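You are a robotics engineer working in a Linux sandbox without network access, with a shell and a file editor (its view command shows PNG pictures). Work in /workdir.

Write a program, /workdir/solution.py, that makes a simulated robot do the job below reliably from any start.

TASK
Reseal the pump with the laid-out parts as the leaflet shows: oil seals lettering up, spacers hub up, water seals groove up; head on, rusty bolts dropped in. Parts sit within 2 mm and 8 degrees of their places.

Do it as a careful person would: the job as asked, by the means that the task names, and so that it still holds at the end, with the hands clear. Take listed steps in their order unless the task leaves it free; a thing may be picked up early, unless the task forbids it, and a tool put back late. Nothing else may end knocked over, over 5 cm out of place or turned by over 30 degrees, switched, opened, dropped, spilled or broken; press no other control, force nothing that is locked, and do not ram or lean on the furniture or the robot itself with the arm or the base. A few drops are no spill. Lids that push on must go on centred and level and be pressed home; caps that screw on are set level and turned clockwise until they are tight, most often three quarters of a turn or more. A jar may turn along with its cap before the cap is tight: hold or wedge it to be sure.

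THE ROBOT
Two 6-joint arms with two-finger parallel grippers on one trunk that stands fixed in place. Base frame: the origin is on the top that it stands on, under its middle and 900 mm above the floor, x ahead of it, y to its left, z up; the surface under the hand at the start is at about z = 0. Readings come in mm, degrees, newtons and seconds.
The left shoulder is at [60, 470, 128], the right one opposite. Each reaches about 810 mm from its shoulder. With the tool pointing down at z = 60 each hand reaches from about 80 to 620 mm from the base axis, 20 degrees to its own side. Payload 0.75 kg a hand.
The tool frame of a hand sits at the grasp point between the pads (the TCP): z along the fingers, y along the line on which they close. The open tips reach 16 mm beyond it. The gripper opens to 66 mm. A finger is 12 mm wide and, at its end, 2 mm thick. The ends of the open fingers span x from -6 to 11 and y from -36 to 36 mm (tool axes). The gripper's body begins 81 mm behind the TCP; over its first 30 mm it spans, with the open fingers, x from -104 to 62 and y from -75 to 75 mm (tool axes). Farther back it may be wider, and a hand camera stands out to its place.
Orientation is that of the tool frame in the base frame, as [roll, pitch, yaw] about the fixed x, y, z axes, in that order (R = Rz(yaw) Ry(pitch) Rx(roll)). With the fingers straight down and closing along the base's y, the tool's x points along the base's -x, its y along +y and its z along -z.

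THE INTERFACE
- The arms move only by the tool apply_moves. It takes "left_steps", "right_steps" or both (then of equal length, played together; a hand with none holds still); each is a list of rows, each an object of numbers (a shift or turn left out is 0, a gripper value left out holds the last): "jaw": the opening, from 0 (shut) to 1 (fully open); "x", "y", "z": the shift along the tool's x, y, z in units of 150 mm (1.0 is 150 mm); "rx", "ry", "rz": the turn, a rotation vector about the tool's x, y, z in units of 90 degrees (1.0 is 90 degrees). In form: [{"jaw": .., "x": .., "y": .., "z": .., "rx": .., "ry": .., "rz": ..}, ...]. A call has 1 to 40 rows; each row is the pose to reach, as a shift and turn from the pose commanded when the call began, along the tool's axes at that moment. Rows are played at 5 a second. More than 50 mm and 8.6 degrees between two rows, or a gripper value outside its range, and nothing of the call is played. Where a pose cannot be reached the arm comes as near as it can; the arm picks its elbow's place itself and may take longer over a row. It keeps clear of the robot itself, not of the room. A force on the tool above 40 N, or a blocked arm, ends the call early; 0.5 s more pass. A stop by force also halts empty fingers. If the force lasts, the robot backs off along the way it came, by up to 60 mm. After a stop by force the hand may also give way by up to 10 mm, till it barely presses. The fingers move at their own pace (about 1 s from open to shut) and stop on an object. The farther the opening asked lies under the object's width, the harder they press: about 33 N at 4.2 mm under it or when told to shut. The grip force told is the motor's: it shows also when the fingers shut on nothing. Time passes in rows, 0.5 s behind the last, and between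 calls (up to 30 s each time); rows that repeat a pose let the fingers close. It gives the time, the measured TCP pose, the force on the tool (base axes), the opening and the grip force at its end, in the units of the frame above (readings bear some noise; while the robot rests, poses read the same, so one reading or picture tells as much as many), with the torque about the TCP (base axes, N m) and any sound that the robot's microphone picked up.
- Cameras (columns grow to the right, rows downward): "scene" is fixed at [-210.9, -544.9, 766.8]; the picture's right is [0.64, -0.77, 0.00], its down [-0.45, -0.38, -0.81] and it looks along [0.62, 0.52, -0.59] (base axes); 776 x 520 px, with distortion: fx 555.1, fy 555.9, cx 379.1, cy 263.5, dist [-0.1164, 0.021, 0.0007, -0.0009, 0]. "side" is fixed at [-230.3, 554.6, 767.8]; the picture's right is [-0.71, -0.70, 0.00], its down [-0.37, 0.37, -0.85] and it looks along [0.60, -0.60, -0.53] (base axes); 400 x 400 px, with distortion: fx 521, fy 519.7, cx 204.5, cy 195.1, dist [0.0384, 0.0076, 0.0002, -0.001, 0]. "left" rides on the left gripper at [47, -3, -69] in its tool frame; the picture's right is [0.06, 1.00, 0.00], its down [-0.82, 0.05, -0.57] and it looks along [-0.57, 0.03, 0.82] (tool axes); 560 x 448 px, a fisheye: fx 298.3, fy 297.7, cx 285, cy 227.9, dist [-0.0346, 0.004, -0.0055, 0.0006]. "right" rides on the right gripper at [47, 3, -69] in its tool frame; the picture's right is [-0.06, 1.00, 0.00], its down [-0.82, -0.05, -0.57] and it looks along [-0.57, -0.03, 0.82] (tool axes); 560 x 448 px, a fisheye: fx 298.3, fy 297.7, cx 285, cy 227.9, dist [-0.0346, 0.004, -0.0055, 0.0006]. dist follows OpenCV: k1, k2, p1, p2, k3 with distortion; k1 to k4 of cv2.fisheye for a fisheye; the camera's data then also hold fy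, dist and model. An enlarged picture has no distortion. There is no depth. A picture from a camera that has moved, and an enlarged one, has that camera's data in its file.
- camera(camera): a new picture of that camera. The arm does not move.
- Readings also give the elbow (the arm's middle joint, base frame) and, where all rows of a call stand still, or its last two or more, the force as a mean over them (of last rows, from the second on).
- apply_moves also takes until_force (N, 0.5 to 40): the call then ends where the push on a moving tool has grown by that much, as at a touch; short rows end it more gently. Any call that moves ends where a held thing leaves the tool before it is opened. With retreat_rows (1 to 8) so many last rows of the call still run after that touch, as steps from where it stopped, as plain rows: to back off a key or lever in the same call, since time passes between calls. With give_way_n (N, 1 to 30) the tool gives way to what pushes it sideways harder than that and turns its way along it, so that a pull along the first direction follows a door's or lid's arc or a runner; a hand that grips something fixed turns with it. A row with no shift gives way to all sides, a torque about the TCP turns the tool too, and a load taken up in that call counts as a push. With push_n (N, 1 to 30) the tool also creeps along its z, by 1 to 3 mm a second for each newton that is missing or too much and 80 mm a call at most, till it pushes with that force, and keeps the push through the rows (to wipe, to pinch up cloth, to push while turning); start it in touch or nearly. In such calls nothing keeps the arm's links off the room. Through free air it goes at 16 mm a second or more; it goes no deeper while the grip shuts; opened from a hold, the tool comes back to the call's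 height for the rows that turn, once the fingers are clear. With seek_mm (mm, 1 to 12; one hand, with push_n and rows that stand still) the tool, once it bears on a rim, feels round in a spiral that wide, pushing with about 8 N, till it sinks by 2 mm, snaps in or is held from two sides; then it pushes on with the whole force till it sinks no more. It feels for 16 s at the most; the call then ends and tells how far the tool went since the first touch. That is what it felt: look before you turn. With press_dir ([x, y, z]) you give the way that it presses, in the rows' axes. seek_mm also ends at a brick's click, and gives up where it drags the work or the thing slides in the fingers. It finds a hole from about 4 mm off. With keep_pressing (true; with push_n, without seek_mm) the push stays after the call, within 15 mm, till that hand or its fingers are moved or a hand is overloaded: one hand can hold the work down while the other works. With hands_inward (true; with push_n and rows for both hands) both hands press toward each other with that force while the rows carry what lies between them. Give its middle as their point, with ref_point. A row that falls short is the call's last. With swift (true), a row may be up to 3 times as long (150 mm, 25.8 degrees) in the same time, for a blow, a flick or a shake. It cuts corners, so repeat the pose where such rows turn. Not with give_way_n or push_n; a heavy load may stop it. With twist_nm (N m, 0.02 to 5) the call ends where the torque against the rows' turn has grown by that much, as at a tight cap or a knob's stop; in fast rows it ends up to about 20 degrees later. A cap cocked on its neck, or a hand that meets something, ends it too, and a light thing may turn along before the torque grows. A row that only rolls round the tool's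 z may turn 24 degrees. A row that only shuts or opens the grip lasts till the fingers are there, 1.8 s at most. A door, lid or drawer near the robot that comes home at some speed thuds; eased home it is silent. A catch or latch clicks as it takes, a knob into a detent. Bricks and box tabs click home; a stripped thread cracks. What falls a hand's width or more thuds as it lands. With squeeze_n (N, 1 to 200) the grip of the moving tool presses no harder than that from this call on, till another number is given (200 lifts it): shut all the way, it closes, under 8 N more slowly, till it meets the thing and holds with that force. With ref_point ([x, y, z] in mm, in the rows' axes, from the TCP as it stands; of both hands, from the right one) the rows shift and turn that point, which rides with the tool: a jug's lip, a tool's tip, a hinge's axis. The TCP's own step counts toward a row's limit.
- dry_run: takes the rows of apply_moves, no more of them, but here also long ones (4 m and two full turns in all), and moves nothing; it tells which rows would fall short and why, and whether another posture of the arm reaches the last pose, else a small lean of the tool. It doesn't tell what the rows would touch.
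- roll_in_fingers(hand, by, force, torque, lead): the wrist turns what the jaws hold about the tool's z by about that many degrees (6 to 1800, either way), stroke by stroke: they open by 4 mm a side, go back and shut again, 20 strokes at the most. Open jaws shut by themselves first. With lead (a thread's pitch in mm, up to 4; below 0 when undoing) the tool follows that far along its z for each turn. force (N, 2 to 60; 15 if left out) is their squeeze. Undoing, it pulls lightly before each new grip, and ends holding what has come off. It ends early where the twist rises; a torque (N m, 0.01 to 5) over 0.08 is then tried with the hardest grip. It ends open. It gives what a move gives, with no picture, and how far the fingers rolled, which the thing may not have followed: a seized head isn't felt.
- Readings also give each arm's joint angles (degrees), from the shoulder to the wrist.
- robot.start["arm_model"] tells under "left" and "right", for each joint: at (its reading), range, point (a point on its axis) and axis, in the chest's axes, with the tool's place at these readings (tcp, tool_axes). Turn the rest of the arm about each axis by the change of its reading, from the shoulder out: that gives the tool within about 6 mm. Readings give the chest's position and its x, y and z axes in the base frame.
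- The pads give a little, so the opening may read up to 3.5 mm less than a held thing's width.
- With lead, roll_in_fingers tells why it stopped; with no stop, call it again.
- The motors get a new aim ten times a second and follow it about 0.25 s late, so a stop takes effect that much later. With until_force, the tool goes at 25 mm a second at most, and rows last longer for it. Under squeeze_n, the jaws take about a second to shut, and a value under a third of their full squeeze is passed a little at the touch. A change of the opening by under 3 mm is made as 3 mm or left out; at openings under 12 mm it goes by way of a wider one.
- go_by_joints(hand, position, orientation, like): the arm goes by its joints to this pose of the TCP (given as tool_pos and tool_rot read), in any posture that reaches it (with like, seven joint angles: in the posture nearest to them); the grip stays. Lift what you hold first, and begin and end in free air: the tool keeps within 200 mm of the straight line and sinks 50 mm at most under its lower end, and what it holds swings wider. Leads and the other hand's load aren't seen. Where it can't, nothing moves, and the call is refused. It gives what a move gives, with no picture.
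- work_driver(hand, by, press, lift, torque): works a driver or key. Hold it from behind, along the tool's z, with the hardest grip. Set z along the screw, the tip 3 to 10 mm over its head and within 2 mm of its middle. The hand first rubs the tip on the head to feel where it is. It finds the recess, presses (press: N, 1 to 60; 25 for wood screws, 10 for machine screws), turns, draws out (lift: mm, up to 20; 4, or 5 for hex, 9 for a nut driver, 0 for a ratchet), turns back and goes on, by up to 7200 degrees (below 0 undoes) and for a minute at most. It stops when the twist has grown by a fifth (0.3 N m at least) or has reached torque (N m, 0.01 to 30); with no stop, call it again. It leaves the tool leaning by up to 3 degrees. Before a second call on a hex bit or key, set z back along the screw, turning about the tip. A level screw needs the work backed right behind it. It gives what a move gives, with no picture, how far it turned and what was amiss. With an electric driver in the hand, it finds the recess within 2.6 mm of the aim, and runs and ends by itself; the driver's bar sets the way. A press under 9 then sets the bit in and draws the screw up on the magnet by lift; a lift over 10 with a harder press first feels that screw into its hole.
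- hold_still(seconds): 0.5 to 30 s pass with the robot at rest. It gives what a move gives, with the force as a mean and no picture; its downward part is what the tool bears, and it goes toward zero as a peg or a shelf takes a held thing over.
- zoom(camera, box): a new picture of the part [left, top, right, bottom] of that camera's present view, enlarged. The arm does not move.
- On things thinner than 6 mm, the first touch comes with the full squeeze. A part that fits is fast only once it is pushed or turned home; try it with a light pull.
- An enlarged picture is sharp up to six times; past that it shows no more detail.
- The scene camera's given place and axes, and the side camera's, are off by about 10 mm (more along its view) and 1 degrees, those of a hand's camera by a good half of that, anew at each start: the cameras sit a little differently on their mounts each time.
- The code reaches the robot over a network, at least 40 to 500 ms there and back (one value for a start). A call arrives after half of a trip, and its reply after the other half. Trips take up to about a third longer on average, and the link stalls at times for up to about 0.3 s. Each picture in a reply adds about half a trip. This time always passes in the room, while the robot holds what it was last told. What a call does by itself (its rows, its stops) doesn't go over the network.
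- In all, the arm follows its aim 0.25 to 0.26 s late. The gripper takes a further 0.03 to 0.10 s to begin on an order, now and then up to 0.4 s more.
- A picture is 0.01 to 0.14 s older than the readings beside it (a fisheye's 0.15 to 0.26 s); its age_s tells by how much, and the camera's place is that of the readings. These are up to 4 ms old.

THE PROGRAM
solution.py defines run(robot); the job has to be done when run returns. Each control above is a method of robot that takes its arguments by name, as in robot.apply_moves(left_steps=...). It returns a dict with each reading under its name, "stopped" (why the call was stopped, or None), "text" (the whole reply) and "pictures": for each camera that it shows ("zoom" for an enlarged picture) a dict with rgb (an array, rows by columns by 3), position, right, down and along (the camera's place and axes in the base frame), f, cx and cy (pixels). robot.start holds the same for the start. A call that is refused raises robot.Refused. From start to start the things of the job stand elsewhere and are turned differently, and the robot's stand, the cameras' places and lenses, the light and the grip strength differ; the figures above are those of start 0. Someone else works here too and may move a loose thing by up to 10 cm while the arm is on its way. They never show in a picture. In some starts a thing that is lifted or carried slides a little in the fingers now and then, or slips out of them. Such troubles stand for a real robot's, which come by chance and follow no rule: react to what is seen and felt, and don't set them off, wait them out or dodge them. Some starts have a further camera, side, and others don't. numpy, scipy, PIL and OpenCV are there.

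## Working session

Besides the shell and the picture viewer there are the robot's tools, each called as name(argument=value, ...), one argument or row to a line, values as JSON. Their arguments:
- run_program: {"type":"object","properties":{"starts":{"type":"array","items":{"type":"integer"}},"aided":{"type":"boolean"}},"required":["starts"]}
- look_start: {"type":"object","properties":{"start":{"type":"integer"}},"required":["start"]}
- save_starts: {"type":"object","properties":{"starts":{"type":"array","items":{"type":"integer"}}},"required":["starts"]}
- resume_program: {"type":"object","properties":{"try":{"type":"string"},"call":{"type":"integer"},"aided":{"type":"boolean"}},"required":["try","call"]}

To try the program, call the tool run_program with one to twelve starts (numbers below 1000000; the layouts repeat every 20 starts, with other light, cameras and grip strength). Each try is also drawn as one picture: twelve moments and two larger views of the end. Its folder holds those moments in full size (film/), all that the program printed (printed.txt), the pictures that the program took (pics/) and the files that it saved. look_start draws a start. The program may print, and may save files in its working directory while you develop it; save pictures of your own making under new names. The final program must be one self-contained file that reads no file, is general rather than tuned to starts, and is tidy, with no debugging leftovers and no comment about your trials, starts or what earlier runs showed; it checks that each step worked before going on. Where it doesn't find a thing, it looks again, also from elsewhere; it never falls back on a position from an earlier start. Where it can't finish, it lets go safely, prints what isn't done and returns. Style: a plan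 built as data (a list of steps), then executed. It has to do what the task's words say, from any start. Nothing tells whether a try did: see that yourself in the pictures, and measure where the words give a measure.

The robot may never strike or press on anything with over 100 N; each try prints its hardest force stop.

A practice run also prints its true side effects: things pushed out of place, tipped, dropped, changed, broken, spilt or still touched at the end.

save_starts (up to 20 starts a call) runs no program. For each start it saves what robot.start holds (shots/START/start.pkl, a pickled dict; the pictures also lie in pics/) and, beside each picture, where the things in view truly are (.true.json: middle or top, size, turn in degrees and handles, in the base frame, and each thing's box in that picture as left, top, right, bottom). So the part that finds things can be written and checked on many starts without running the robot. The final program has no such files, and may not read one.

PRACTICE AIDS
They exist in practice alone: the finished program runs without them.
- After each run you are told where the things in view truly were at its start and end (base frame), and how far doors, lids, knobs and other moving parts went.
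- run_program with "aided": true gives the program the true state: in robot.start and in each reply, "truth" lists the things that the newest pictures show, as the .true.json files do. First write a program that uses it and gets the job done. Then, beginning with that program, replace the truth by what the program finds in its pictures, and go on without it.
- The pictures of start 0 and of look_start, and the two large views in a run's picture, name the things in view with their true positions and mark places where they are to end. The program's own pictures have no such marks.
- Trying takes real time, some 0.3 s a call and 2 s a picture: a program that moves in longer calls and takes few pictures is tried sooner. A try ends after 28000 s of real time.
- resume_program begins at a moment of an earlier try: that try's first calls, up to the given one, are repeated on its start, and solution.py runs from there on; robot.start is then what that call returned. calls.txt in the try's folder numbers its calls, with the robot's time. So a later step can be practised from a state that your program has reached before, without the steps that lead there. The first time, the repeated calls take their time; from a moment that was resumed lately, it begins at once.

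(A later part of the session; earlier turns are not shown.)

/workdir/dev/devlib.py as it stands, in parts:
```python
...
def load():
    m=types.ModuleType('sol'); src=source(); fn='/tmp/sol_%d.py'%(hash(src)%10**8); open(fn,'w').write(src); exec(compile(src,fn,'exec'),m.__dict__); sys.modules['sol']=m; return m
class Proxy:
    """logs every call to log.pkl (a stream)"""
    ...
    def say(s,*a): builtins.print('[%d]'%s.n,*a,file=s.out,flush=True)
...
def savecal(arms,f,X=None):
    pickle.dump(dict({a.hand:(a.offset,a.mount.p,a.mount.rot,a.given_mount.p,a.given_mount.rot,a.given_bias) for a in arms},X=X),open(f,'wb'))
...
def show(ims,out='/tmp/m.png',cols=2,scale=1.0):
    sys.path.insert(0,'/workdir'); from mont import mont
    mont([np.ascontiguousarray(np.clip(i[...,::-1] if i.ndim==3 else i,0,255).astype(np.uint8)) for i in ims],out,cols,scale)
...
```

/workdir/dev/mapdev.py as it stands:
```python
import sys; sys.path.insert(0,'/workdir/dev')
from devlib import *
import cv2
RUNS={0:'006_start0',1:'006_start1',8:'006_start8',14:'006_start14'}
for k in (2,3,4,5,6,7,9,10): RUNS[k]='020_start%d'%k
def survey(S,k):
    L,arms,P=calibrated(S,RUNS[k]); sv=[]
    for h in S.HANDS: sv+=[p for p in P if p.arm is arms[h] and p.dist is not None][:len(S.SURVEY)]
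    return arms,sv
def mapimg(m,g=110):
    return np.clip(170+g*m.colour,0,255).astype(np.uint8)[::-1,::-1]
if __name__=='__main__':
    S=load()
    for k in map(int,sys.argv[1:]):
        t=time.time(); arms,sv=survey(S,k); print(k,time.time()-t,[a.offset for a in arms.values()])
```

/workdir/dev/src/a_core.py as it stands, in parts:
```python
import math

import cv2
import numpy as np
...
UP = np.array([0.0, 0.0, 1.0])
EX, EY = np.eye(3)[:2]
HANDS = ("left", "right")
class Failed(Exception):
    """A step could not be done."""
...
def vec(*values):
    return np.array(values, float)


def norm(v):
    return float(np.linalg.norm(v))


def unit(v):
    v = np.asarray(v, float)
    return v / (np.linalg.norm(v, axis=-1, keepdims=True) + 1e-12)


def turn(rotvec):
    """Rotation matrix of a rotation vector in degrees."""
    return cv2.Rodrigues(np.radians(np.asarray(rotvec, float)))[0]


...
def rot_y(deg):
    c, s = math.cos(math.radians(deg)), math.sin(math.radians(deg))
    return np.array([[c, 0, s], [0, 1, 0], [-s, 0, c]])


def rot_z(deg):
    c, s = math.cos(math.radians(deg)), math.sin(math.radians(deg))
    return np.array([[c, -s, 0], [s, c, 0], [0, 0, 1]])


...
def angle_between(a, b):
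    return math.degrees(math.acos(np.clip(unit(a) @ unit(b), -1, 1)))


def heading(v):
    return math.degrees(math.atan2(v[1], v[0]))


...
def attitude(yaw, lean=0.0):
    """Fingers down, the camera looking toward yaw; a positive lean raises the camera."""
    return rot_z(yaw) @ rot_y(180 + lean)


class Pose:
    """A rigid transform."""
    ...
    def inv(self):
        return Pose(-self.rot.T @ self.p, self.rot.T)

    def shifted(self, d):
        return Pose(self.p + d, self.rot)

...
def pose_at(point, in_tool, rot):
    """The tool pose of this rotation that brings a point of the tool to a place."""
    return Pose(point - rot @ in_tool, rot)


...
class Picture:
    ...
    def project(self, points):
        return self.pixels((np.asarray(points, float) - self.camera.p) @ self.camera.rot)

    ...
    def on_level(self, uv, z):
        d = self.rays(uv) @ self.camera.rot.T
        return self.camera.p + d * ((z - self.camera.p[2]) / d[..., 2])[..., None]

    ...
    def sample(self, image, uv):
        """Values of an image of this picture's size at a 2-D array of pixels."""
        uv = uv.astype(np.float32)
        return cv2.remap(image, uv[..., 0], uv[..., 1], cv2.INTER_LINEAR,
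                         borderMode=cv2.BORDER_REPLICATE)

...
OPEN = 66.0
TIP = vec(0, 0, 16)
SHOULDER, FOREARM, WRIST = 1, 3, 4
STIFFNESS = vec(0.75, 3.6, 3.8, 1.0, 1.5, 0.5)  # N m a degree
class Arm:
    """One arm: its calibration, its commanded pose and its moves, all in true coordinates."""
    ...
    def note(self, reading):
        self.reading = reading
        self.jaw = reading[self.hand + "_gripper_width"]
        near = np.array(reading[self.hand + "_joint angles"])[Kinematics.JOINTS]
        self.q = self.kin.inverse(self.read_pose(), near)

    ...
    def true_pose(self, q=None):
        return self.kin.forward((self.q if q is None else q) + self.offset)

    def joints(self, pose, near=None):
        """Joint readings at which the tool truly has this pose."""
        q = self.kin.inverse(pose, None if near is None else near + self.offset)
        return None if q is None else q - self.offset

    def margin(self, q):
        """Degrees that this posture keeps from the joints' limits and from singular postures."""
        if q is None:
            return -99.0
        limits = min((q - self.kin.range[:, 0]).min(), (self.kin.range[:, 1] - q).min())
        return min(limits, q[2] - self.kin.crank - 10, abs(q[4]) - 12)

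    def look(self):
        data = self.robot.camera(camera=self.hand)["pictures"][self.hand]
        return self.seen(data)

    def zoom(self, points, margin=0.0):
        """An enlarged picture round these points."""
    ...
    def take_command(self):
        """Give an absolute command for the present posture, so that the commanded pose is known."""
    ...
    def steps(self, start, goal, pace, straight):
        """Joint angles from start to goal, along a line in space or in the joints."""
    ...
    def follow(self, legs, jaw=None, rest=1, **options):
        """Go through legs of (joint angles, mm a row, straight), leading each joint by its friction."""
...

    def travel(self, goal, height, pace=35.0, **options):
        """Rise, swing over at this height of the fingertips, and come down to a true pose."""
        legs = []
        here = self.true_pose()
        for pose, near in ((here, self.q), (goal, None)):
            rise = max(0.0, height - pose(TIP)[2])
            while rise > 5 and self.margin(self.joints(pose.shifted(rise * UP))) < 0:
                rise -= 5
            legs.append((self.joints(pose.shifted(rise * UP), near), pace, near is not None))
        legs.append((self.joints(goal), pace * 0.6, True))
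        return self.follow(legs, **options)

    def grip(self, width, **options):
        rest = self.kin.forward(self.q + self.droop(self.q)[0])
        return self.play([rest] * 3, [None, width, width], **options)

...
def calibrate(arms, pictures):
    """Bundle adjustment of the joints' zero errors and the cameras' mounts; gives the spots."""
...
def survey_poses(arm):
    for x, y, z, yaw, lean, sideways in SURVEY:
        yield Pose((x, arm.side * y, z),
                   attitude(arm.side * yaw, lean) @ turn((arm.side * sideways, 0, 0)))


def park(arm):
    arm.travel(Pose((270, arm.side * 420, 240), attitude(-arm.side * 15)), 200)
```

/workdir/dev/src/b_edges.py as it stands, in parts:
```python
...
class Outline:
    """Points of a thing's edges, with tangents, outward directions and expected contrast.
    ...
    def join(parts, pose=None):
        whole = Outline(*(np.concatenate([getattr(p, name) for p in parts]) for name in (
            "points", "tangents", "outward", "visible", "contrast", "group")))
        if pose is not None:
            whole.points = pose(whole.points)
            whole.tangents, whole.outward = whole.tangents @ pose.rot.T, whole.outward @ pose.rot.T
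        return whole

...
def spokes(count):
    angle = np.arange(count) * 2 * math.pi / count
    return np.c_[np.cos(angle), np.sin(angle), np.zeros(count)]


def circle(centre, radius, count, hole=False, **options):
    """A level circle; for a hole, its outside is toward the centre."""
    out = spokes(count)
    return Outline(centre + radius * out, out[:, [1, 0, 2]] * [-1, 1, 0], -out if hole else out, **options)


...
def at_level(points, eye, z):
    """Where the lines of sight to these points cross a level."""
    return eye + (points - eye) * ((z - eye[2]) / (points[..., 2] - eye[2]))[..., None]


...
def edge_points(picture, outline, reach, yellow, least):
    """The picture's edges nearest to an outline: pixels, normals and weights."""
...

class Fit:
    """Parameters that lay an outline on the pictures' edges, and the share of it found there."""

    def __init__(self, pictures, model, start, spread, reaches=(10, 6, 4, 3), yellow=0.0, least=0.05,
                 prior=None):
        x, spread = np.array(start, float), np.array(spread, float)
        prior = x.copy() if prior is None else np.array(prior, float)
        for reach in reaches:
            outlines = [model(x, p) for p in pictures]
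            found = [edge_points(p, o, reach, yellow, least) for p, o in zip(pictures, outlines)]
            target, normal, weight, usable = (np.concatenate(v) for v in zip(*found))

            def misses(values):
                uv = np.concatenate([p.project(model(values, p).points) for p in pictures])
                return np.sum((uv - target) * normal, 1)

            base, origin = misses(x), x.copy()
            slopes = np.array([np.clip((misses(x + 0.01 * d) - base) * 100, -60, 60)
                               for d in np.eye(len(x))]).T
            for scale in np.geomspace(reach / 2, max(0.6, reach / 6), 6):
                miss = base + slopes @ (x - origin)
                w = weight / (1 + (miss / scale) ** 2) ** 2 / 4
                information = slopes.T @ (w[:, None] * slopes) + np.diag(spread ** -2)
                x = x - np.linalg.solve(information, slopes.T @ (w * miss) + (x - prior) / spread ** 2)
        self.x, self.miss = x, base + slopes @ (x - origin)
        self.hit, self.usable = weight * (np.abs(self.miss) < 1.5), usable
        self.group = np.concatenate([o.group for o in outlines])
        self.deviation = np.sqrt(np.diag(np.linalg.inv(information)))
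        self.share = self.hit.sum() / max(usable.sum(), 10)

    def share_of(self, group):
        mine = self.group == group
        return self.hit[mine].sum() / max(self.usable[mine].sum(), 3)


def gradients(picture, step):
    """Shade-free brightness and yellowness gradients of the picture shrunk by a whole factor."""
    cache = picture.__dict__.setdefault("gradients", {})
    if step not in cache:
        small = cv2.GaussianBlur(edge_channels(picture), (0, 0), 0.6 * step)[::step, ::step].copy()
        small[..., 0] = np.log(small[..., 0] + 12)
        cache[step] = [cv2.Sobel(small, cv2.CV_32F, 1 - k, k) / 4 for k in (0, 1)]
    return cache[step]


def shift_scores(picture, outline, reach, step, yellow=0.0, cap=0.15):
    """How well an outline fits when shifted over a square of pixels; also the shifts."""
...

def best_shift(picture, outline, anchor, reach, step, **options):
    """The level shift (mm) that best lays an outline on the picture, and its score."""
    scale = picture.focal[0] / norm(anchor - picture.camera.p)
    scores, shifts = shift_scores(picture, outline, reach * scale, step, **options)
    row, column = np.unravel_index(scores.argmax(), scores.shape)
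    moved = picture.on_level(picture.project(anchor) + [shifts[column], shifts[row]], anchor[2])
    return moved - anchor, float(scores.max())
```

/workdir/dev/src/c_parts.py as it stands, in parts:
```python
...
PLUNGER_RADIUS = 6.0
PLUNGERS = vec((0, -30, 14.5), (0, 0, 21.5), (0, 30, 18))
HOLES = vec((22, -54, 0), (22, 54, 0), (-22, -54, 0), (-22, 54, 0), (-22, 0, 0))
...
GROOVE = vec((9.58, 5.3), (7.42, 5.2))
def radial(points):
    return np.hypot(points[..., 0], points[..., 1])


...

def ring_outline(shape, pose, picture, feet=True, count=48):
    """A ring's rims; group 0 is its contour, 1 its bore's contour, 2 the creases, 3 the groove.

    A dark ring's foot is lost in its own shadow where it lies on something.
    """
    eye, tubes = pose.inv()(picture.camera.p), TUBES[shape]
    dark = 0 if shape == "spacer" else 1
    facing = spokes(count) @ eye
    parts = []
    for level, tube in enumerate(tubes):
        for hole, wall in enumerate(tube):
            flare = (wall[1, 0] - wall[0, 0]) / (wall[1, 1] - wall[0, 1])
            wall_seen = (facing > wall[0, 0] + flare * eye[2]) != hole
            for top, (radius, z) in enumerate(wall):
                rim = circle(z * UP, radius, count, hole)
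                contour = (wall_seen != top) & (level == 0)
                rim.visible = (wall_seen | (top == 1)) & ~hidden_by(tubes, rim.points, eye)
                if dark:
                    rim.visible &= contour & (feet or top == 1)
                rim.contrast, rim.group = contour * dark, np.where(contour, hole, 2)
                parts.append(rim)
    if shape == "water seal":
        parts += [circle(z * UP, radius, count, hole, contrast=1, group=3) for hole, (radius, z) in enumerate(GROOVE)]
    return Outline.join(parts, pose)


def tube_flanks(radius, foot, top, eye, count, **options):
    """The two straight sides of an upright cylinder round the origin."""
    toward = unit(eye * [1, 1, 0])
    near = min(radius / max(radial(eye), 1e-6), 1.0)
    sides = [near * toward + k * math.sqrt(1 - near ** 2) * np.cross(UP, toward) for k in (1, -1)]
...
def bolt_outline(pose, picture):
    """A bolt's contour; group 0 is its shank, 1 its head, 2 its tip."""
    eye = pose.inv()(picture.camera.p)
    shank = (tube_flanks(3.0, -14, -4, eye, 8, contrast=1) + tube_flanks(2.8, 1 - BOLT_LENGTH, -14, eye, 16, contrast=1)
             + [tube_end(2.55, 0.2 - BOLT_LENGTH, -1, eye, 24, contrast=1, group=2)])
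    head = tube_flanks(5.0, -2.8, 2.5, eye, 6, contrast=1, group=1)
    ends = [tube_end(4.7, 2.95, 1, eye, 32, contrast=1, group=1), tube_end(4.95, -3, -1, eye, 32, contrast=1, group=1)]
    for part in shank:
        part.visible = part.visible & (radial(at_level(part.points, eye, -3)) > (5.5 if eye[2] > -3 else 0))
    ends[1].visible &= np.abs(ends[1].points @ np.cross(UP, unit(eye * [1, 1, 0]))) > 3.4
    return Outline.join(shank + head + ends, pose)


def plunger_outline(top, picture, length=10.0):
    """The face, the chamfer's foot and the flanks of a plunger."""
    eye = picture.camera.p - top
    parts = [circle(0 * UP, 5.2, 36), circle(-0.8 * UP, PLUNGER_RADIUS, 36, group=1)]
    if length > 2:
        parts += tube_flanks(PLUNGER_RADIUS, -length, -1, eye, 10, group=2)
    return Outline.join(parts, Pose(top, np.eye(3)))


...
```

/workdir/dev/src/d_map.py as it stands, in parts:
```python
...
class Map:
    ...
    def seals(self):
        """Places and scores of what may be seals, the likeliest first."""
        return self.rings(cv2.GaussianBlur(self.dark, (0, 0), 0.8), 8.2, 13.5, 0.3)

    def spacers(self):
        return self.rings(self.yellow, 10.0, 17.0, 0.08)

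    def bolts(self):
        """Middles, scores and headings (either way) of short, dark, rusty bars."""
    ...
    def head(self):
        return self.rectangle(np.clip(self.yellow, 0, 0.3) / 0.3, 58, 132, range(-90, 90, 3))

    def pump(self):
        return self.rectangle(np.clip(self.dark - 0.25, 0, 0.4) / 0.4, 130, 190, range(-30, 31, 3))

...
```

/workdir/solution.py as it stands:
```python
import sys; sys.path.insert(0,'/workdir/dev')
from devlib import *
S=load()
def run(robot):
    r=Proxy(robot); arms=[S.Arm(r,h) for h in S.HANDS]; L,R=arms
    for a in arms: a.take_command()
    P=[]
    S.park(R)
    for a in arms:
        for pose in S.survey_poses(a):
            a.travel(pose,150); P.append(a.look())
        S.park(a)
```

View /tmp/m.png

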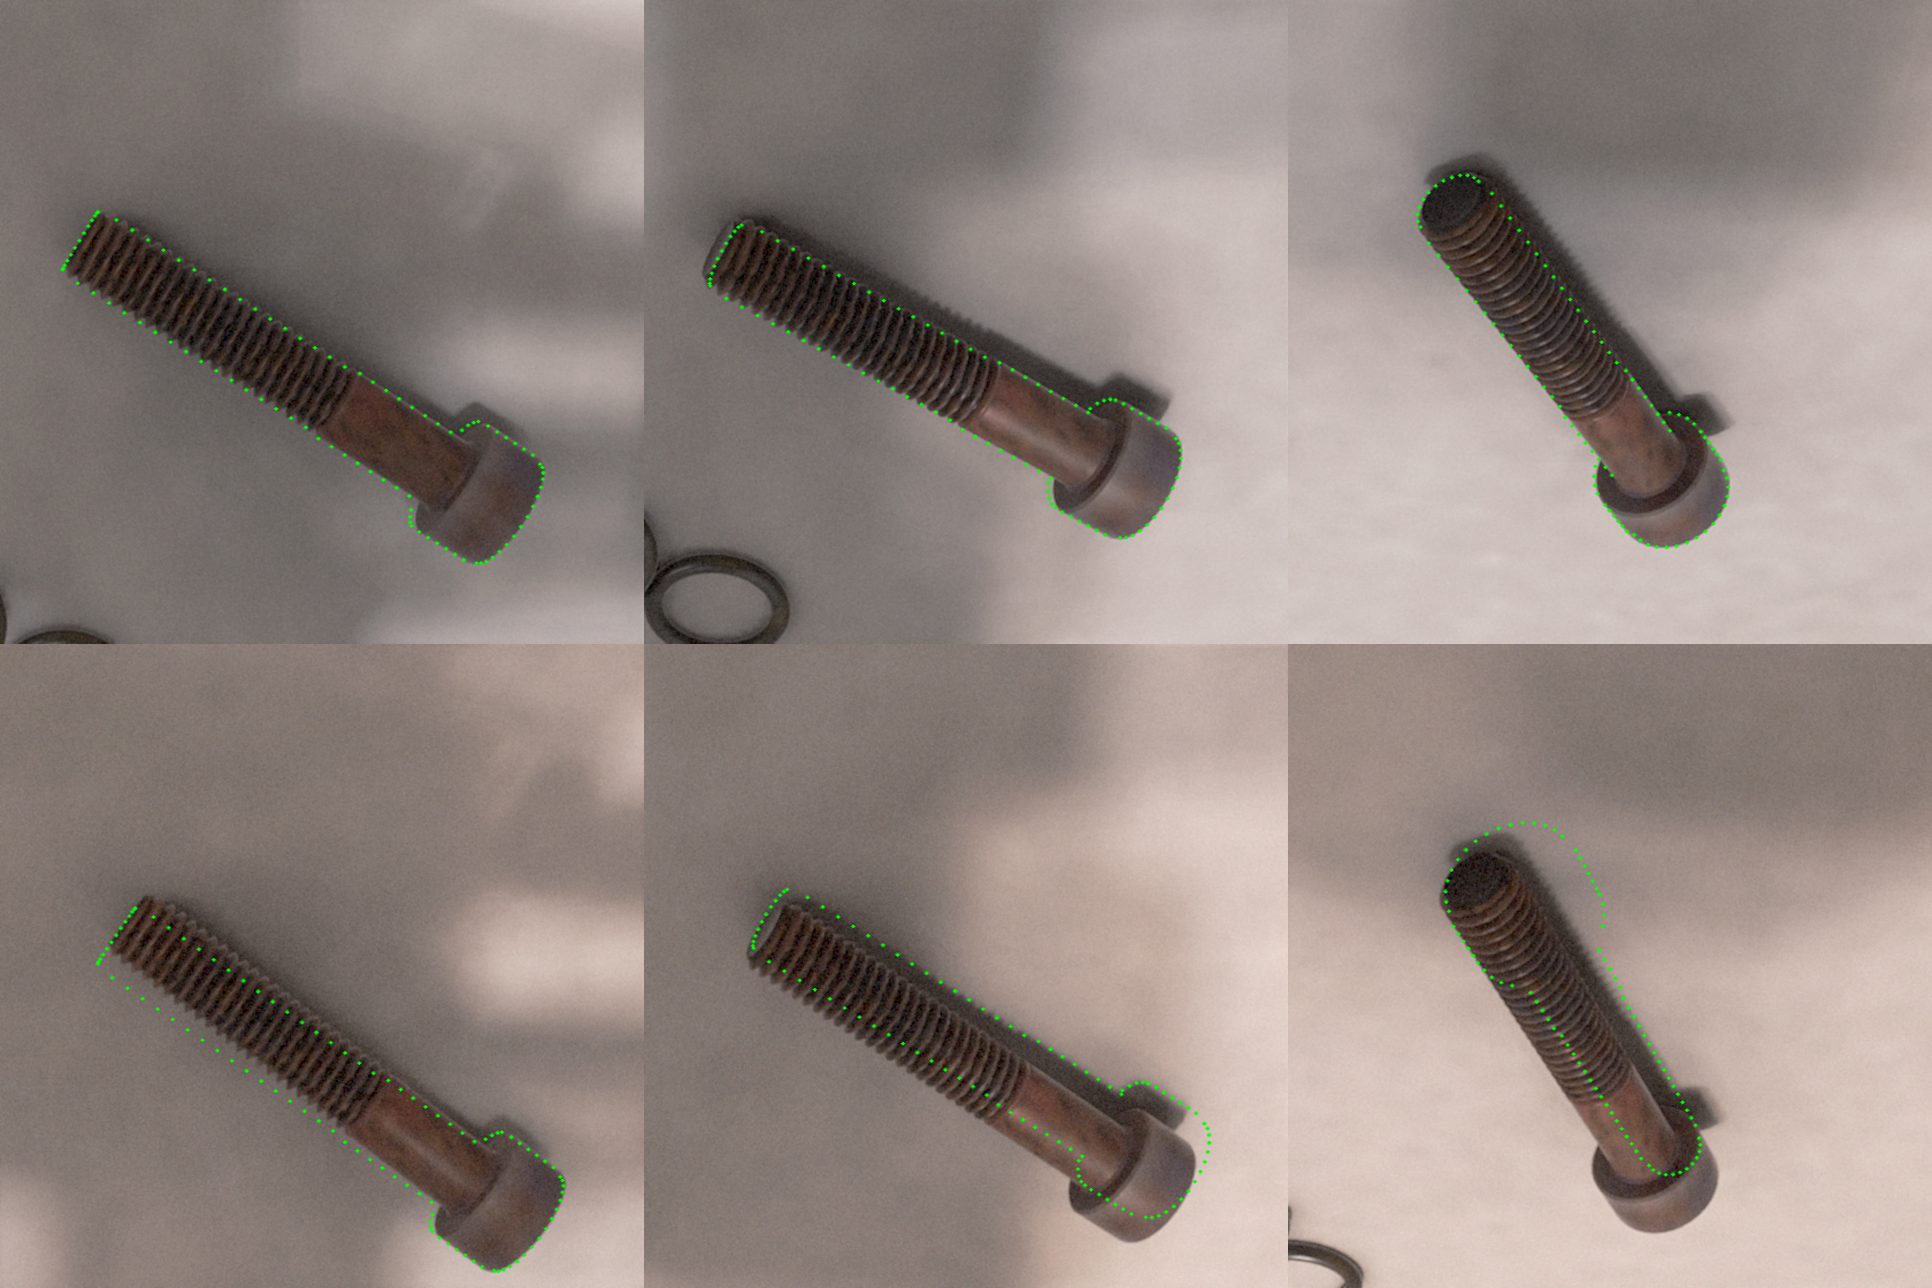

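```bash
cd /workdir; cp dev/src/b_edges.py dev/old_edges.py; python - <<'E'
f='dev/src/b_edges.py'; s=open(f).read()
a=s.index('class Fit:'); b=s.index('def gradients')
s=s[:a]+'''class Fit:
    """The pose near a rough one that lays an outline on the pictures' edges, and the share found there.

    spread tells how far three shifts and three turns, along the given axes, may be off.
    """

    def __init__(self, pictures, outline, rough, spread, axes=np.eye(3), reaches=(14, 8, 5, 3), yellow=0.0,
                 least=0.05):
        def placed(values):
            return Pose(rough.p + axes @ values[:3], turn(axes @ values[3:]) @ rough.rot)

        def misses(values):
            move = placed(values) @ placed(origin).inv()
            uv = np.concatenate([p.project(move(o.points)) for p, o in zip(pictures, outlines)])
            return np.sum((uv - target) * normal, 1)

        x, spread = np.zeros(6), np.array(spread, float)
        for reach in reaches:
            origin = x
            outlines = [outline(placed(x), p) for p in pictures]
            found = [edge_points(p, o, reach, yellow, least) for p, o in zip(pictures, outlines)]
            target, normal, weight, usable = (np.concatenate(v) for v in zip(*found))
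            base = misses(x)
            slopes = np.array([(misses(x + 0.01 * d) - base) * 100 for d in np.eye(6)]).T
            for scale in np.geomspace(reach / 2, max(0.6, reach / 6), 6):
                miss = base + slopes @ (x - origin)
                w = weight / (1 + (miss / scale) ** 2) ** 2 / 4
                information = slopes.T @ (w[:, None] * slopes) + np.diag(spread ** -2)
                x = x - np.linalg.solve(information, slopes.T @ (w * miss) + x / spread ** 2)
        self.pose = placed(x)
        self.hit, self.usable = weight * (np.abs(base + slopes @ (x - origin)) < 2), usable
        self.group = np.concatenate([o.group for o in outlines])
        self.deviation = np.sqrt(np.diag(np.linalg.inv(information)))
        self.share = self.hit.sum() / max(usable.sum(), 10)

    def share_of(self, group):
        mine = self.group == group
        return self.hit[mine].sum() / max(self.usable[mine].sum(), 3)

    def evidence(self, group):
        """Points of a group that were found, less those that should show and don't."""
        mine = self.group == group
        return 2 * self.hit[mine].sum() - self.usable[mine].sum()


'''+s[b:]
a=s.index('def best_shift')
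s=s[:a]+'''def best_match(picture, outline, roughs, reach, step, **options):
    """Of some rough poses, each shifted level by up to reach mm, the one that suits best; also its score."""
    matches = []
    for rough in roughs:
        scale = picture.focal[0] / norm(rough.p - picture.camera.p)
        scores, shifts = shift_scores(picture, outline(rough, picture), reach * scale, step, **options)
        row, column = np.unravel_index(scores.argmax(), scores.shape)
        moved = picture.on_level(picture.project(rough.p) + [shifts[column], shifts[row]], rough.p[2])
        matches.append((Pose(moved, rough.rot), float(scores.max())))
    return max(matches, key=lambda match: match[1])
'''
open(f,'w').write(s)

f='dev/src/c_parts.py'; s=open(f).read()
s=s.replace("def plunger_outline(top, picture, length=10.0):","def plunger_outline(pose, picture, length=10.0):").replace("    eye = picture.camera.p - top\n    parts = [circle(0 * UP","    eye = pose.inv()(picture.camera.p)\n    parts = [circle(0 * UP").replace("Outline.join(parts, Pose(top, np.eye(3)))","Outline.join(parts, pose)")
s=s.replace('''def ring_outline(shape, pose, picture, feet=True, count=48):''','''def ring_outline(shape, pose, picture, feet=True, plunger=None, count=48):''')
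s=s.replace('''    A dark ring's foot is lost in its own shadow where it lies on something.
''','''    A dark ring's foot is lost in its own shadow where it lies on something. A plunger, given by its
    top, hides what lies behind it.
''')
s=s.replace('''enumerate(GROOVE)]
    return Outline.join(parts, pose)
''','''enumerate(GROOVE)]
    whole = Outline.join(parts, pose)
    if plunger is not None:
        for z in plunger[2] - np.arange(0, 22, 1.5):
            behind = radial(at_level(whole.points, picture.camera.p, z) - plunger) < PLUNGER_RADIUS + 0.7
            whole.visible = whole.visible & ~(behind & (z > whole.points[:, 2] - 1.5))
    return whole
''')
open(f,'w').write(s)

f='dev/src/a_core.py'; s=open(f).read()
s=s.replace("import math\n","import math\nfrom functools import partial\n")
a=s.index('    def travel(self'); b=s.index('    def grip(self')
s=s[:a]+'''    def route(self, goal, height, pace=35.0):
        """Legs that rise, swing over at this height of the fingertips, and come down to a true pose."""
        legs = []
        for pose, near in ((self.true_pose(), self.q), (goal, None)):
            rise = max(0.0, height - pose(TIP)[2])
            while rise > 5 and self.margin(self.joints(pose.shifted(rise * UP))) < 0:
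                rise -= 5
            legs.append((self.joints(pose.shifted(rise * UP), near), pace, near is not None))
        return legs + [(self.joints(goal), pace * 0.6, True)]

    def travel(self, goal, height, **options):
        return self.follow(self.route(goal, height), **options)

'''+s[b:]
s=s.replace("SHOULDER, FOREARM, WRIST = 1, 3, 4","WAIST, SHOULDER, ELBOW, FOREARM, WRIST, ROLL = range(6)")
s=s.replace("TIP = vec(0, 0, 16)\n","TIP = vec(2.8, 0, 16)  # the middle of the fingers' ends, in the tool's frame\n")
s=s.replace('''    def look(self):''','''    def strain(self, q):
        """How ill a posture suits fine work; infinite if it cannot be taken."""
        if self.margin(q) < 3 or q[ELBOW] < 42:
            return math.inf
        return (max(0, 62 - q[ELBOW]) + 0.4 * max(0, abs(q[FOREARM]) - 55) + max(0, 30 - q[WRIST])
                + 0.1 * max(0, abs(q[ROLL]) - 90) + 0.3 * max(0, q[WRIST] - 110))

    def look(self):''')
open(f,'w').write(s)
E
cat > dev/src/e_see.py <<'E'
# ---------------------------------------------------------------- seeing the parts from close by

LEVEL = np.eye(3)
FIXED = 0.01


def shape_of(kind):
    return "spacer" if kind.endswith("spacer") else kind


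def lying_bolt(middle, way):
    """The pose of a bolt on the bench whose head lies toward a heading from its middle."""
    rot = rot_z(way) @ rot_y(87)
    return Pose(middle * [1, 1, 0] + 4.1 * UP + 17 * rot[:, 2], rot)


def middle_of(kind, pose):
    return pose({"bolt": -17, "head": 24}.get(kind, 3) * UP)


def see_ring(picture, shape, rough, reach):
    """A ring that lies on the bench."""
    yellow = float(shape == "spacer")
    start, _ = best_match(picture, partial(ring_outline, shape), [rough], reach, 3, yellow=yellow)
    fits = [Fit([picture], partial(ring_outline, shape, feet=False), start, (2, 2, 2, tilt, tilt, FIXED),
                reaches=reaches, yellow=yellow) for tilt, reaches in ((1, (14, 8, 5, 3)), (8, (18, 14, 10, 8, 5, 3)))]
    return fits[int(fits[1].share > fits[0].share + 0.06)]


def face_colours(picture, pose, radii, z):
    """Logarithms of the colours on circles round a ring's axis: radius by angle by colour."""
    points = pose(np.multiply.outer(radii, spokes(96)) + z * UP)
    smooth = cv2.GaussianBlur(picture.rgb.astype(np.float32), (0, 0), 1.2)
    return np.log(picture.sample(smooth, picture.project(points)) + 4)


def groove_depth(picture, pose):
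    """How much darker the middle of a seal's face is than its inner lip."""
    lip, middle = (face_colours(picture, pose, radii, 4.9).mean((0, 2)) for radii in ((6.6, 6.9), (8.2, 8.5, 8.8)))
    return float(np.median(lip - middle))


def see_seal(picture, rough, reach):
    """The fit and the kind of a seal on the bench."""
    fits = {kind: see_ring(picture, kind, rough, reach) for kind in ("oil seal", "water seal")}
    water = fits["water seal"]
    kind = "water seal" if water.share_of(3) > 0.4 and groove_depth(picture, water.pose) > 0.15 else "oil seal"
    return fits[kind], kind


def see_bolt(picture, rough, reach, either_way=False):
    way, middle = heading(rough.rot[:, 2]), middle_of("bolt", rough)
    roughs = [lying_bolt(middle, way + back + d) for back in (0, 180)[:1 + either_way] for d in range(-9, 10, 3)]
    start, _ = best_match(picture, bolt_outline, roughs, reach, 4)
    return Fit([picture], bolt_outline, start, (2, 2, 1.2, 1.5, 1.5, 5))


def see_head(picture, rough, reach, turns=range(-6, 7, 2)):
    """The head on the bench; its fifth boss tells which way round it lies."""
    start, _ = best_match(picture, head_outline, [Pose(rough.p, rot_z(d) @ rough.rot) for d in turns], reach, 2, yellow=1)
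    fits = [Fit([picture], head_outline, Pose(start.p, rot_z(back) @ start.rot), (3, 3, 2, 0.3, 0.3, 3),
                reaches=(8, 6, 4, 3), yellow=1, least=0.04) for back in (0, 180)]
    return max(fits, key=lambda fit: fit.evidence(4))


def see_pump(pictures, rough):
    roughs = [Pose(rough.p, rot_z(d) @ rough.rot) for d in range(-4, 5, 2)]
    start, _ = best_match(pictures[0], pump_outline, roughs, 12, 2)
    return Fit(pictures, pump_outline, start, (3, 3, 3, 0.2, 0.2, 2), reaches=(10, 8, 6, 4, 3), least=0.03)
E
cat > dev/src/f_bench.py <<'E'
# ---------------------------------------------------------------- what stands on the bench

PUMP_HEIGHT = 81.0
PUMP_BOXES = [(-66, 66, -97, 97, 14), (-45, 45, -68, 68, 82), (-8, 8, -38, 38, 103), (-50, 50, 68, 135, 100)]
HEAD_BOXES = [(-30, 30, -67, 67, 25), (-14, 14, -67, 67, 58)]


class Part:
    """A loose part: where it lies, or how a hand holds it."""

    def __init__(self, kind, pose):
        self.kind, self.pose, self.hold, self.fitted = kind, pose, None, False

    @property
    def middle(self):
        return middle_of(self.kind, self.pose)


def disc(radius):
    return cv2.getStructuringElement(cv2.MORPH_ELLIPSE, (2 * radius + 1, 2 * radius + 1))


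def finger_points(jaw):
    """Points on the fingers, in the tool's frame."""
    return np.array([TIP + (x * (6 + 0.15 * back), side * (jaw / 2 + out * min(2 + 0.5 * back, 38)), -back)
                     for back in (0, 4, 9, 16, 25, 36, 50, 65, 80) for x in (-1, -0.5, 0, 0.5, 1)
                     for side in (-1, 1) for out in (0, 1)])


BODY = np.array([(x, y, z) for x in np.linspace(-62, 62, 7) for y in np.linspace(-75, 75, 8) for z in (-81, -125)]
                + [(x, y, z) for x in (-104, -83) for y in (-30, -10, 10, 30) for z in (-81, -125)]
                + [(x, y, z) for x in (30, 50, 70) for y in (-22, 0, 22) for z in (-64, -90)]
                + [(45 * x, 45 * y, z) for x, y, _ in spokes(8) for z in (-160, -200)], float)


class Bench:
    """A map of heights: the pump, the parts and all else that the survey showed."""

    def __init__(self, chart, pump, parts):
        self.low, self.pump, self.parts = chart.low, pump, parts
        self.clutter = np.zeros(chart.dark.shape, np.float32)
        known = cv2.dilate(np.uint8(self.heights() > 0), disc(3))
        brass = cv2.dilate(known, disc(25)) & cv2.dilate(np.uint8(chart.yellow > 0.08), disc(3))
        taken = cv2.morphologyEx(np.uint8(chart.taken()) & ~(known | brass), cv2.MORPH_OPEN, disc(1))
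        broad = taken & cv2.dilate(cv2.morphologyEx(taken, cv2.MORPH_OPEN, disc(16)), disc(8))
        rim = np.ones_like(taken)
        rim[1:-35, 1:-1] = chart.views[1:-35, 1:-1] == 0
        self.clutter += np.maximum(7 * taken, 32 * broad)
        self.clutter[(rim & taken) > 0] = 100

    def draw_boxes(self, heights, pose, boxes, foot):
        for x0, x1, y0, y1, top in sorted(boxes, key=lambda box: box[4]):
            corners = pose([(x0, y0, 0), (x1, y0, 0), (x1, y1, 0), (x0, y1, 0)])[:, :2] - self.low
            cv2.fillConvexPoly(heights, np.int32(np.round(corners[:, ::-1])), float(foot + top))

    def heights(self, but=None):
        heights = self.clutter.copy()
        self.draw_boxes(heights, self.pump, PUMP_BOXES, 0)
        for part in self.parts:
            if part is but or part.hold is not None:
                continue
            if part.kind == "head":
                self.draw_boxes(heights, part.pose, HEAD_BOXES, part.pose.p[2])
                continue
            ends = part.pose(np.outer((0, -34) if part.kind == "bolt" else (0, 0), UP))
            width, top = {"bolt": (9, 5), "spacer": (26, 8)}.get(shape_of(part.kind), (21, 5))
            layer = np.zeros_like(heights)
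            cv2.line(layer, *np.int32(np.round(ends[:, 1::-1] - self.low[::-1])).tolist(), float(ends[0, 2] + top), width)
            heights = np.maximum(heights, layer)
        return heights

    def under(self, image, points):
        """A map's values under these points."""
        index = np.clip(np.round(points[..., :2] - self.low).astype(int), 0, np.array(image.shape) - 1)
        return image[index[..., 0], index[..., 1]]

    def room(self, but=None):
        """How far each spot lies from the nearest thing."""
        return ndimage.distance_transform_edt(self.heights(but) == 0)


class Clearance:
    """Judges poses of a hand against the heights on the bench."""

    def __init__(self, bench, jaw, but=None):
        self.under, self.heights = bench.under, bench.heights(but)
        self.near = cv2.dilate(self.heights, disc(3))
        self.wide = cv2.dilate(self.heights, disc(10))
        self.fingers = finger_points(jaw)

    def cost(self, pose):
        """Grows as the fingers come near small things; infinite if the hand would strike something."""
        fingers, body = pose(self.fingers), pose(BODY)
        near = self.under(self.near, fingers)
        if (self.under(self.wide, body) > body[:, 2] - 5).any() or ((near > 12) & (near > fingers[:, 2])).any():
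            return math.inf
        height = np.maximum(fingers[:, 2], 0.1)
        return 3.0 * (self.under(self.heights, fingers) > height).sum() + 0.7 * (near > height).sum()

    def passes(self, poses, load):
        """Whether the hand, and these points of its load, can swing through these poses."""
        points = np.concatenate([pose(np.r_[self.fingers, BODY, load]) for pose in poses])
        return bool((points[:, 2] > self.under(self.wide, points) + 12).all())

    def shows(self, camera, point):
        """Whether nothing stands between a camera and the neighbourhood of a point."""
        sight = point + np.linspace(0.1, 0.9, 25)[:, None] * (camera - point)
        return bool((self.under(self.wide, sight) < np.maximum(sight[:, 2], 15)).all())
E
cat > dev/src/g_stock.py <<'E'
# ---------------------------------------------------------------- taking stock

class Lost(Failed):
    """A part is not where it was thought to be."""


def cheapest(options):
    """Of tuples that begin with a cost, the one with the least finite cost, or None."""
    best = min(options, key=lambda option: option[0], default=(math.inf,))
    return best if best[0] < math.inf else None


class Workcell:
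    """The two arms and what they know of the bench."""

    def __init__(self, robot):
        self.left, self.right = self.arms = [Arm(robot, hand) for hand in HANDS]
        self.parts, self.bench, self.active = [], None, None

    # -- moving about

    def use(self, arm):
        """Get the other arm out of the way."""
        if self.active not in (None, arm):
            park(self.active)
        self.active = arm

    def go(self, arm, goal, jaw=None, load=np.zeros((0, 3)), pace=35.0):
        """Travel to a true pose, as low as the things on the way allow."""
        self.use(arm)
        clearance = Clearance(self.bench, max(arm.jaw, jaw or 0))
        for _ in range(3):
            for height in range(30, 250, 20):
                legs = arm.route(goal, height, pace)
                swing_over = arm.steps(legs[0][0], legs[1][0], 12, False)
                if clearance.passes([arm.true_pose(q) for q in swing_over], load):
                    break
            stopped = arm.follow(legs, jaw)
            if not stopped:
                return
            if "left the tool" in stopped:
                raise Lost("it slipped out of the fingers")
        raise Failed("the %s arm was stopped on its way" % arm.hand)

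    def view(self, point, distance, arms=None, yaws=range(-180, 180, 15), slant=15.0):
        """Bring a hand camera to look at a point from about this slant; gives the arm."""
        clearance, options = Clearance(self.bench, OPEN), []
        for arm in arms or self.arms:
            for yaw in yaws:
                for lean in range(-40, 21, 10):
                    for aim in (TIP, TIP + 22 * EX):
                        sight = unit(aim - arm.mount.p)
                        pose = pose_at(point, arm.mount.p + distance * sight, attitude(yaw, lean))
                        cost = arm.strain(arm.joints(pose)) + 0.6 * abs(angle_between(pose.rot @ sight, -UP) - slant)
                        if (cost < math.inf and clearance.passes([pose], np.zeros((0, 3)))
                                and clearance.shows(pose(arm.mount.p), point)):
                            far = np.abs(arm.joints(pose) - arm.q).max()
                            options.append((cost + 0.03 * far + 8 * (arm is not self.active), arm, pose))
        best = cheapest(options)
        if best is None:
            if distance > 260:
                raise Failed("no hand can get a view of %s" % np.round(point))
            return self.view(point, distance + 30, arms, yaws, slant)
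        self.go(best[1], best[2], OPEN)
        return best[1]

    # -- the survey

    def survey(self):
        pictures = []
        for arm in self.arms:
            arm.take_command()
        park(self.left)
        for arm in reversed(self.arms):
            self.use(arm)
            for pose in survey_poses(arm):
                arm.travel(pose, 150)
                pictures.append(arm.look())
        calibrate(self.arms, pictures)
        return pictures

    def take_stock(self):
        """Survey the bench, then look at the pump and at each ring from close by."""
        chart = Map(self.survey())
        middle, yaw, score = chart.pump()
        if score < 0.4:
            raise Failed("the pump was not found")
        self.pump = Pose(middle + PUMP_HEIGHT * UP, rot_z(yaw))
        middle, yaw, score = chart.head()
        if score > 0.45:
            self.parts.append(Part("head", Pose(middle, rot_z(yaw))))
        for kind, found, count in (("seal", chart.seals(), 8), ("spacer", chart.spacers(), 3), ("bolt", chart.bolts(), 5)):
            found = [spot for spot in found if self.is_loose(spot[0]) and spot[1] > 0.5 * found[0][1]]
            self.parts += [Part(kind, lying_bolt(spot[0], spot[2]) if kind == "bolt" else Pose(spot[0], LEVEL))
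                           for spot in found[:count]]
        self.bench = Bench(chart, self.pump, self.parts)
        self.measure_pump()
        rings = [part for part in self.parts if part.kind in ("seal", "spacer")]
        for part in sorted(rings, key=lambda part: -part.pose.p[1]):
            self.inspect(part)

    def is_loose(self, spot):
        """Whether a spot lies clear of the pump and of the head."""
        x, y, _ = self.pump.inv()(spot)
        heads = [np.abs(part.pose.inv()(spot)) for part in self.parts if part.kind == "head"]
        return not (abs(x) < 66 and y > -97 or y > 70 or any(h[0] < 32 and h[1] < 68 for h in heads))

    def measure_pump(self):
        pictures, along = [], heading(-self.pump.rot[:, 1])
        for yaw, slant in ((along, 17), (along + 45, 27)):
            self.view(self.pump.p, 175, [self.left], [yaw], slant)
            pictures.append(self.left.zoom(self.pump(np.r_[HOLES, PLUNGERS]), 16))
        fit = see_pump(pictures, self.pump)
        note("pump", fit.pose.p, heading(fit.pose.rot[:, 0]), fit.share, [fit.share_of(k) for k in range(6)])
        if fit.share < 0.35:
            raise Failed("the pump's holes and plungers were not made out")
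        self.pump = self.bench.pump = fit.pose

    def inspect(self, part):
        picture = self.view(part.middle, 125).zoom(part.middle, 22)
        if part.kind == "seal":
            fit, part.kind = see_seal(picture, part.pose, 6)
        else:
            fit = see_ring(picture, "spacer", part.pose, 6)
        note("inspect", part.kind, part.pose.p, fit.pose.p, angle_between(fit.pose.rot[:, 2], UP), fit.share, [fit.share_of(k) for k in range(4)])
        part.pose = fit.pose
E
cat >> dev/devlib.py <<'E'
def fmt(a):
    if isinstance(a,(float,np.floating)): return '%.2f'%a
    if isinstance(a,(list,tuple)): return '['+' '.join(map(fmt,a))+']'
    return str(a)
def begin(S,robot):
    r=Proxy(robot); S.note=lambda *a: r.say(*map(fmt,a)); return r
E
cat > dev/exp6.py <<'E'
import sys; sys.path.insert(0,'/workdir/dev')
from devlib import *
S=load()
def run(robot):
    r=begin(S,robot); w=S.Workcell(r)
    try: w.take_stock()
    finally: savecal(w.arms,'cal.pkl')
    for p in w.parts:
        if p.kind=='bolt':
            pic=w.view(p.middle,125).zoom(p.middle,28); f=S.see_bolt(pic,p.pose,5,True); S.note('bolt',p.pose.p,f.pose.p,S.heading(f.pose.rot[:,2]),f.share,[f.share_of(k) for k in range(3)])
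        if p.kind=='head':
            pic=w.view(p.middle,170,[w.left]).zoom(p.middle,85); f=S.see_head(pic,p.pose,8); S.note('head',p.pose.p,f.pose.p,S.heading(f.pose.rot[:,0]),f.share,[f.share_of(k) for k in range(7)],f.evidence(4))
E
cp dev/exp6.py solution.py
cat > /tmp/t.py <<'E'
import sys; sys.path.insert(0,'/workdir/dev')
from mapdev import *
S=load(); from sol import *
ims=[]
for k in (0,4,6,14):
    arms,sv=survey(S,k); w=Workcell.__new__(Workcell); w.arms=list(arms.values()); w.left,w.right=w.arms; w.parts=[]; w.active=w.left
    w.survey=lambda: sv; w.measure_pump=lambda: None
    def go(arm,pose,jaw): print('  ',arm.hand,pose.p,arm.joints(pose)); arm.q=arm.joints(pose); w.active=arm
    w.go=go; w.inspect=lambda p: k==0 and w.view(p.middle,125)
    t=time.time(); w.take_stock(); print(k,time.time()-t,[(p.kind,p.middle[:2].round().tolist()) for p in w.parts])
    ims.append(cv2.applyColorMap(np.uint8(np.sqrt(w.bench.heights()/110).clip(0,1)*255),cv2.COLORMAP_TURBO)[::-1,::-1,::-1])
show(ims,cols=2,scale=0.8)
E
python /tmp/t.py
```

```text
   left [357.54  76.51  42.44] [ 54.5   33.1   77.    -4.52  69.98 -21.97]
   left [443.43  70.93  44.88] [ 46.82  38.47  67.54  -1.69  64.42 -15.68]
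   left [460.02  51.07  34.05] [  53.22   42.95   63.28  -22.26   62.29 -121.35]
   left [409.02  28.07  34.05] [  59.17   40.6    67.63  -23.69   62.19 -114.52]
   left [272.76  17.02  42.44] [ 66.44  34.47  74.57  -4.52  71.03 -85.03]
   right [343.96 -91.35  39.24] [ 55.87  31.97  80.25  -6.66  72.79 -60.39]
   right [ 265.8  -184.28   39.24] [ 56.28  14.1  109.84  -3.28  64.86 -30.2 ]
   right [ 210.8  -200.28   39.24] [ 62.64   7.66 119.35  -2.32  62.29 -24.11]
   right [ 370.8  -262.28   39.24] [ 36.95  16.19 106.6   -6.11  63.91 -48.14]
0 5.527846574783325 [('head', [548.0, -32.0]), ('seal', [490.0, 49.0]), ('seal', [266.0, -184.0]), ('seal', [344.0, -91.0]), ('seal', [440.0, 81.0]), ('seal', [355.0, 94.0]), ('seal', [211.0, -200.0]), ('spacer', [289.0, 24.0]), ('spacer', [439.0, 26.0]), ('spacer', [371.0, -262.0]), ('bolt', [422.0, -33.0]), ('bolt', [348.0, 8.0]), ('bolt', [280.0, -21.0]), ('bolt', [216.0, -72.0]), ('bolt', [224.0, 17.0])]
4 5.00037956237793 [('head', [484.0, 38.0]), ('seal', [231.0, -159.0]), ('seal', [263.0, -82.0]), ('seal', [340.0, 130.0]), ('seal', [301.0, -131.0]), ('seal', [519.0, -22.0]), ('seal', [496.0, 138.0]), ('seal', [328.0, -32.0]), ('spacer', [452.0, 101.0]), ('spacer', [296.0, 68.0]), ('spacer', [403.0, -164.0]), ('bolt', [380.0, 86.0]), ('bolt', [223.0, -26.0]), ('bolt', [272.0, 30.0]), ('bolt', [438.0, -18.0]), ('bolt', [215.0, 58.0])]
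6 5.078556776046753 [('head', [546.0, 4.0]), ('seal', [461.0, 57.0]), ('seal', [224.0, -50.0]), ('seal', [233.0, -297.0]), ('seal', [294.0, -173.0]), ('seal', [378.0, 77.0]), ('seal', [221.0, -3.0]), ('seal', [332.0, -86.0]), ('spacer', [267.0, 92.0]), ('spacer', [221.0, -145.0]), ('spacer', [412.0, 21.0]), ('bolt', [447.0, -69.0]), ('bolt', [430.0, -17.0]), ('bolt', [385.0, -78.0]), ('bolt', [336.0, -146.0]), ('bolt', [299.0, 5.0])]
14 5.086542129516602 [('head', [540.0, 182.0]), ('seal', [532.0, 109.0]), ('seal', [271.0, -163.0]), ('seal', [221.0, -29.0]), ('seal', [373.0, 41.0]), ('seal', [409.0, 180.0]), ('seal', [258.0, -120.0]), ('seal', [331.0, 16.0]), ('spacer', [412.0, 126.0]), ('spacer', [530.0, -105.0]), ('spacer', [558.0, -20.0]), ('bolt', [507.0, 33.0]), ('bolt', [477.0, 105.0]), ('bolt', [271.0, 122.0]), ('bolt', [215.0, 46.0]), ('bolt', [225.0, 119.0])]
```

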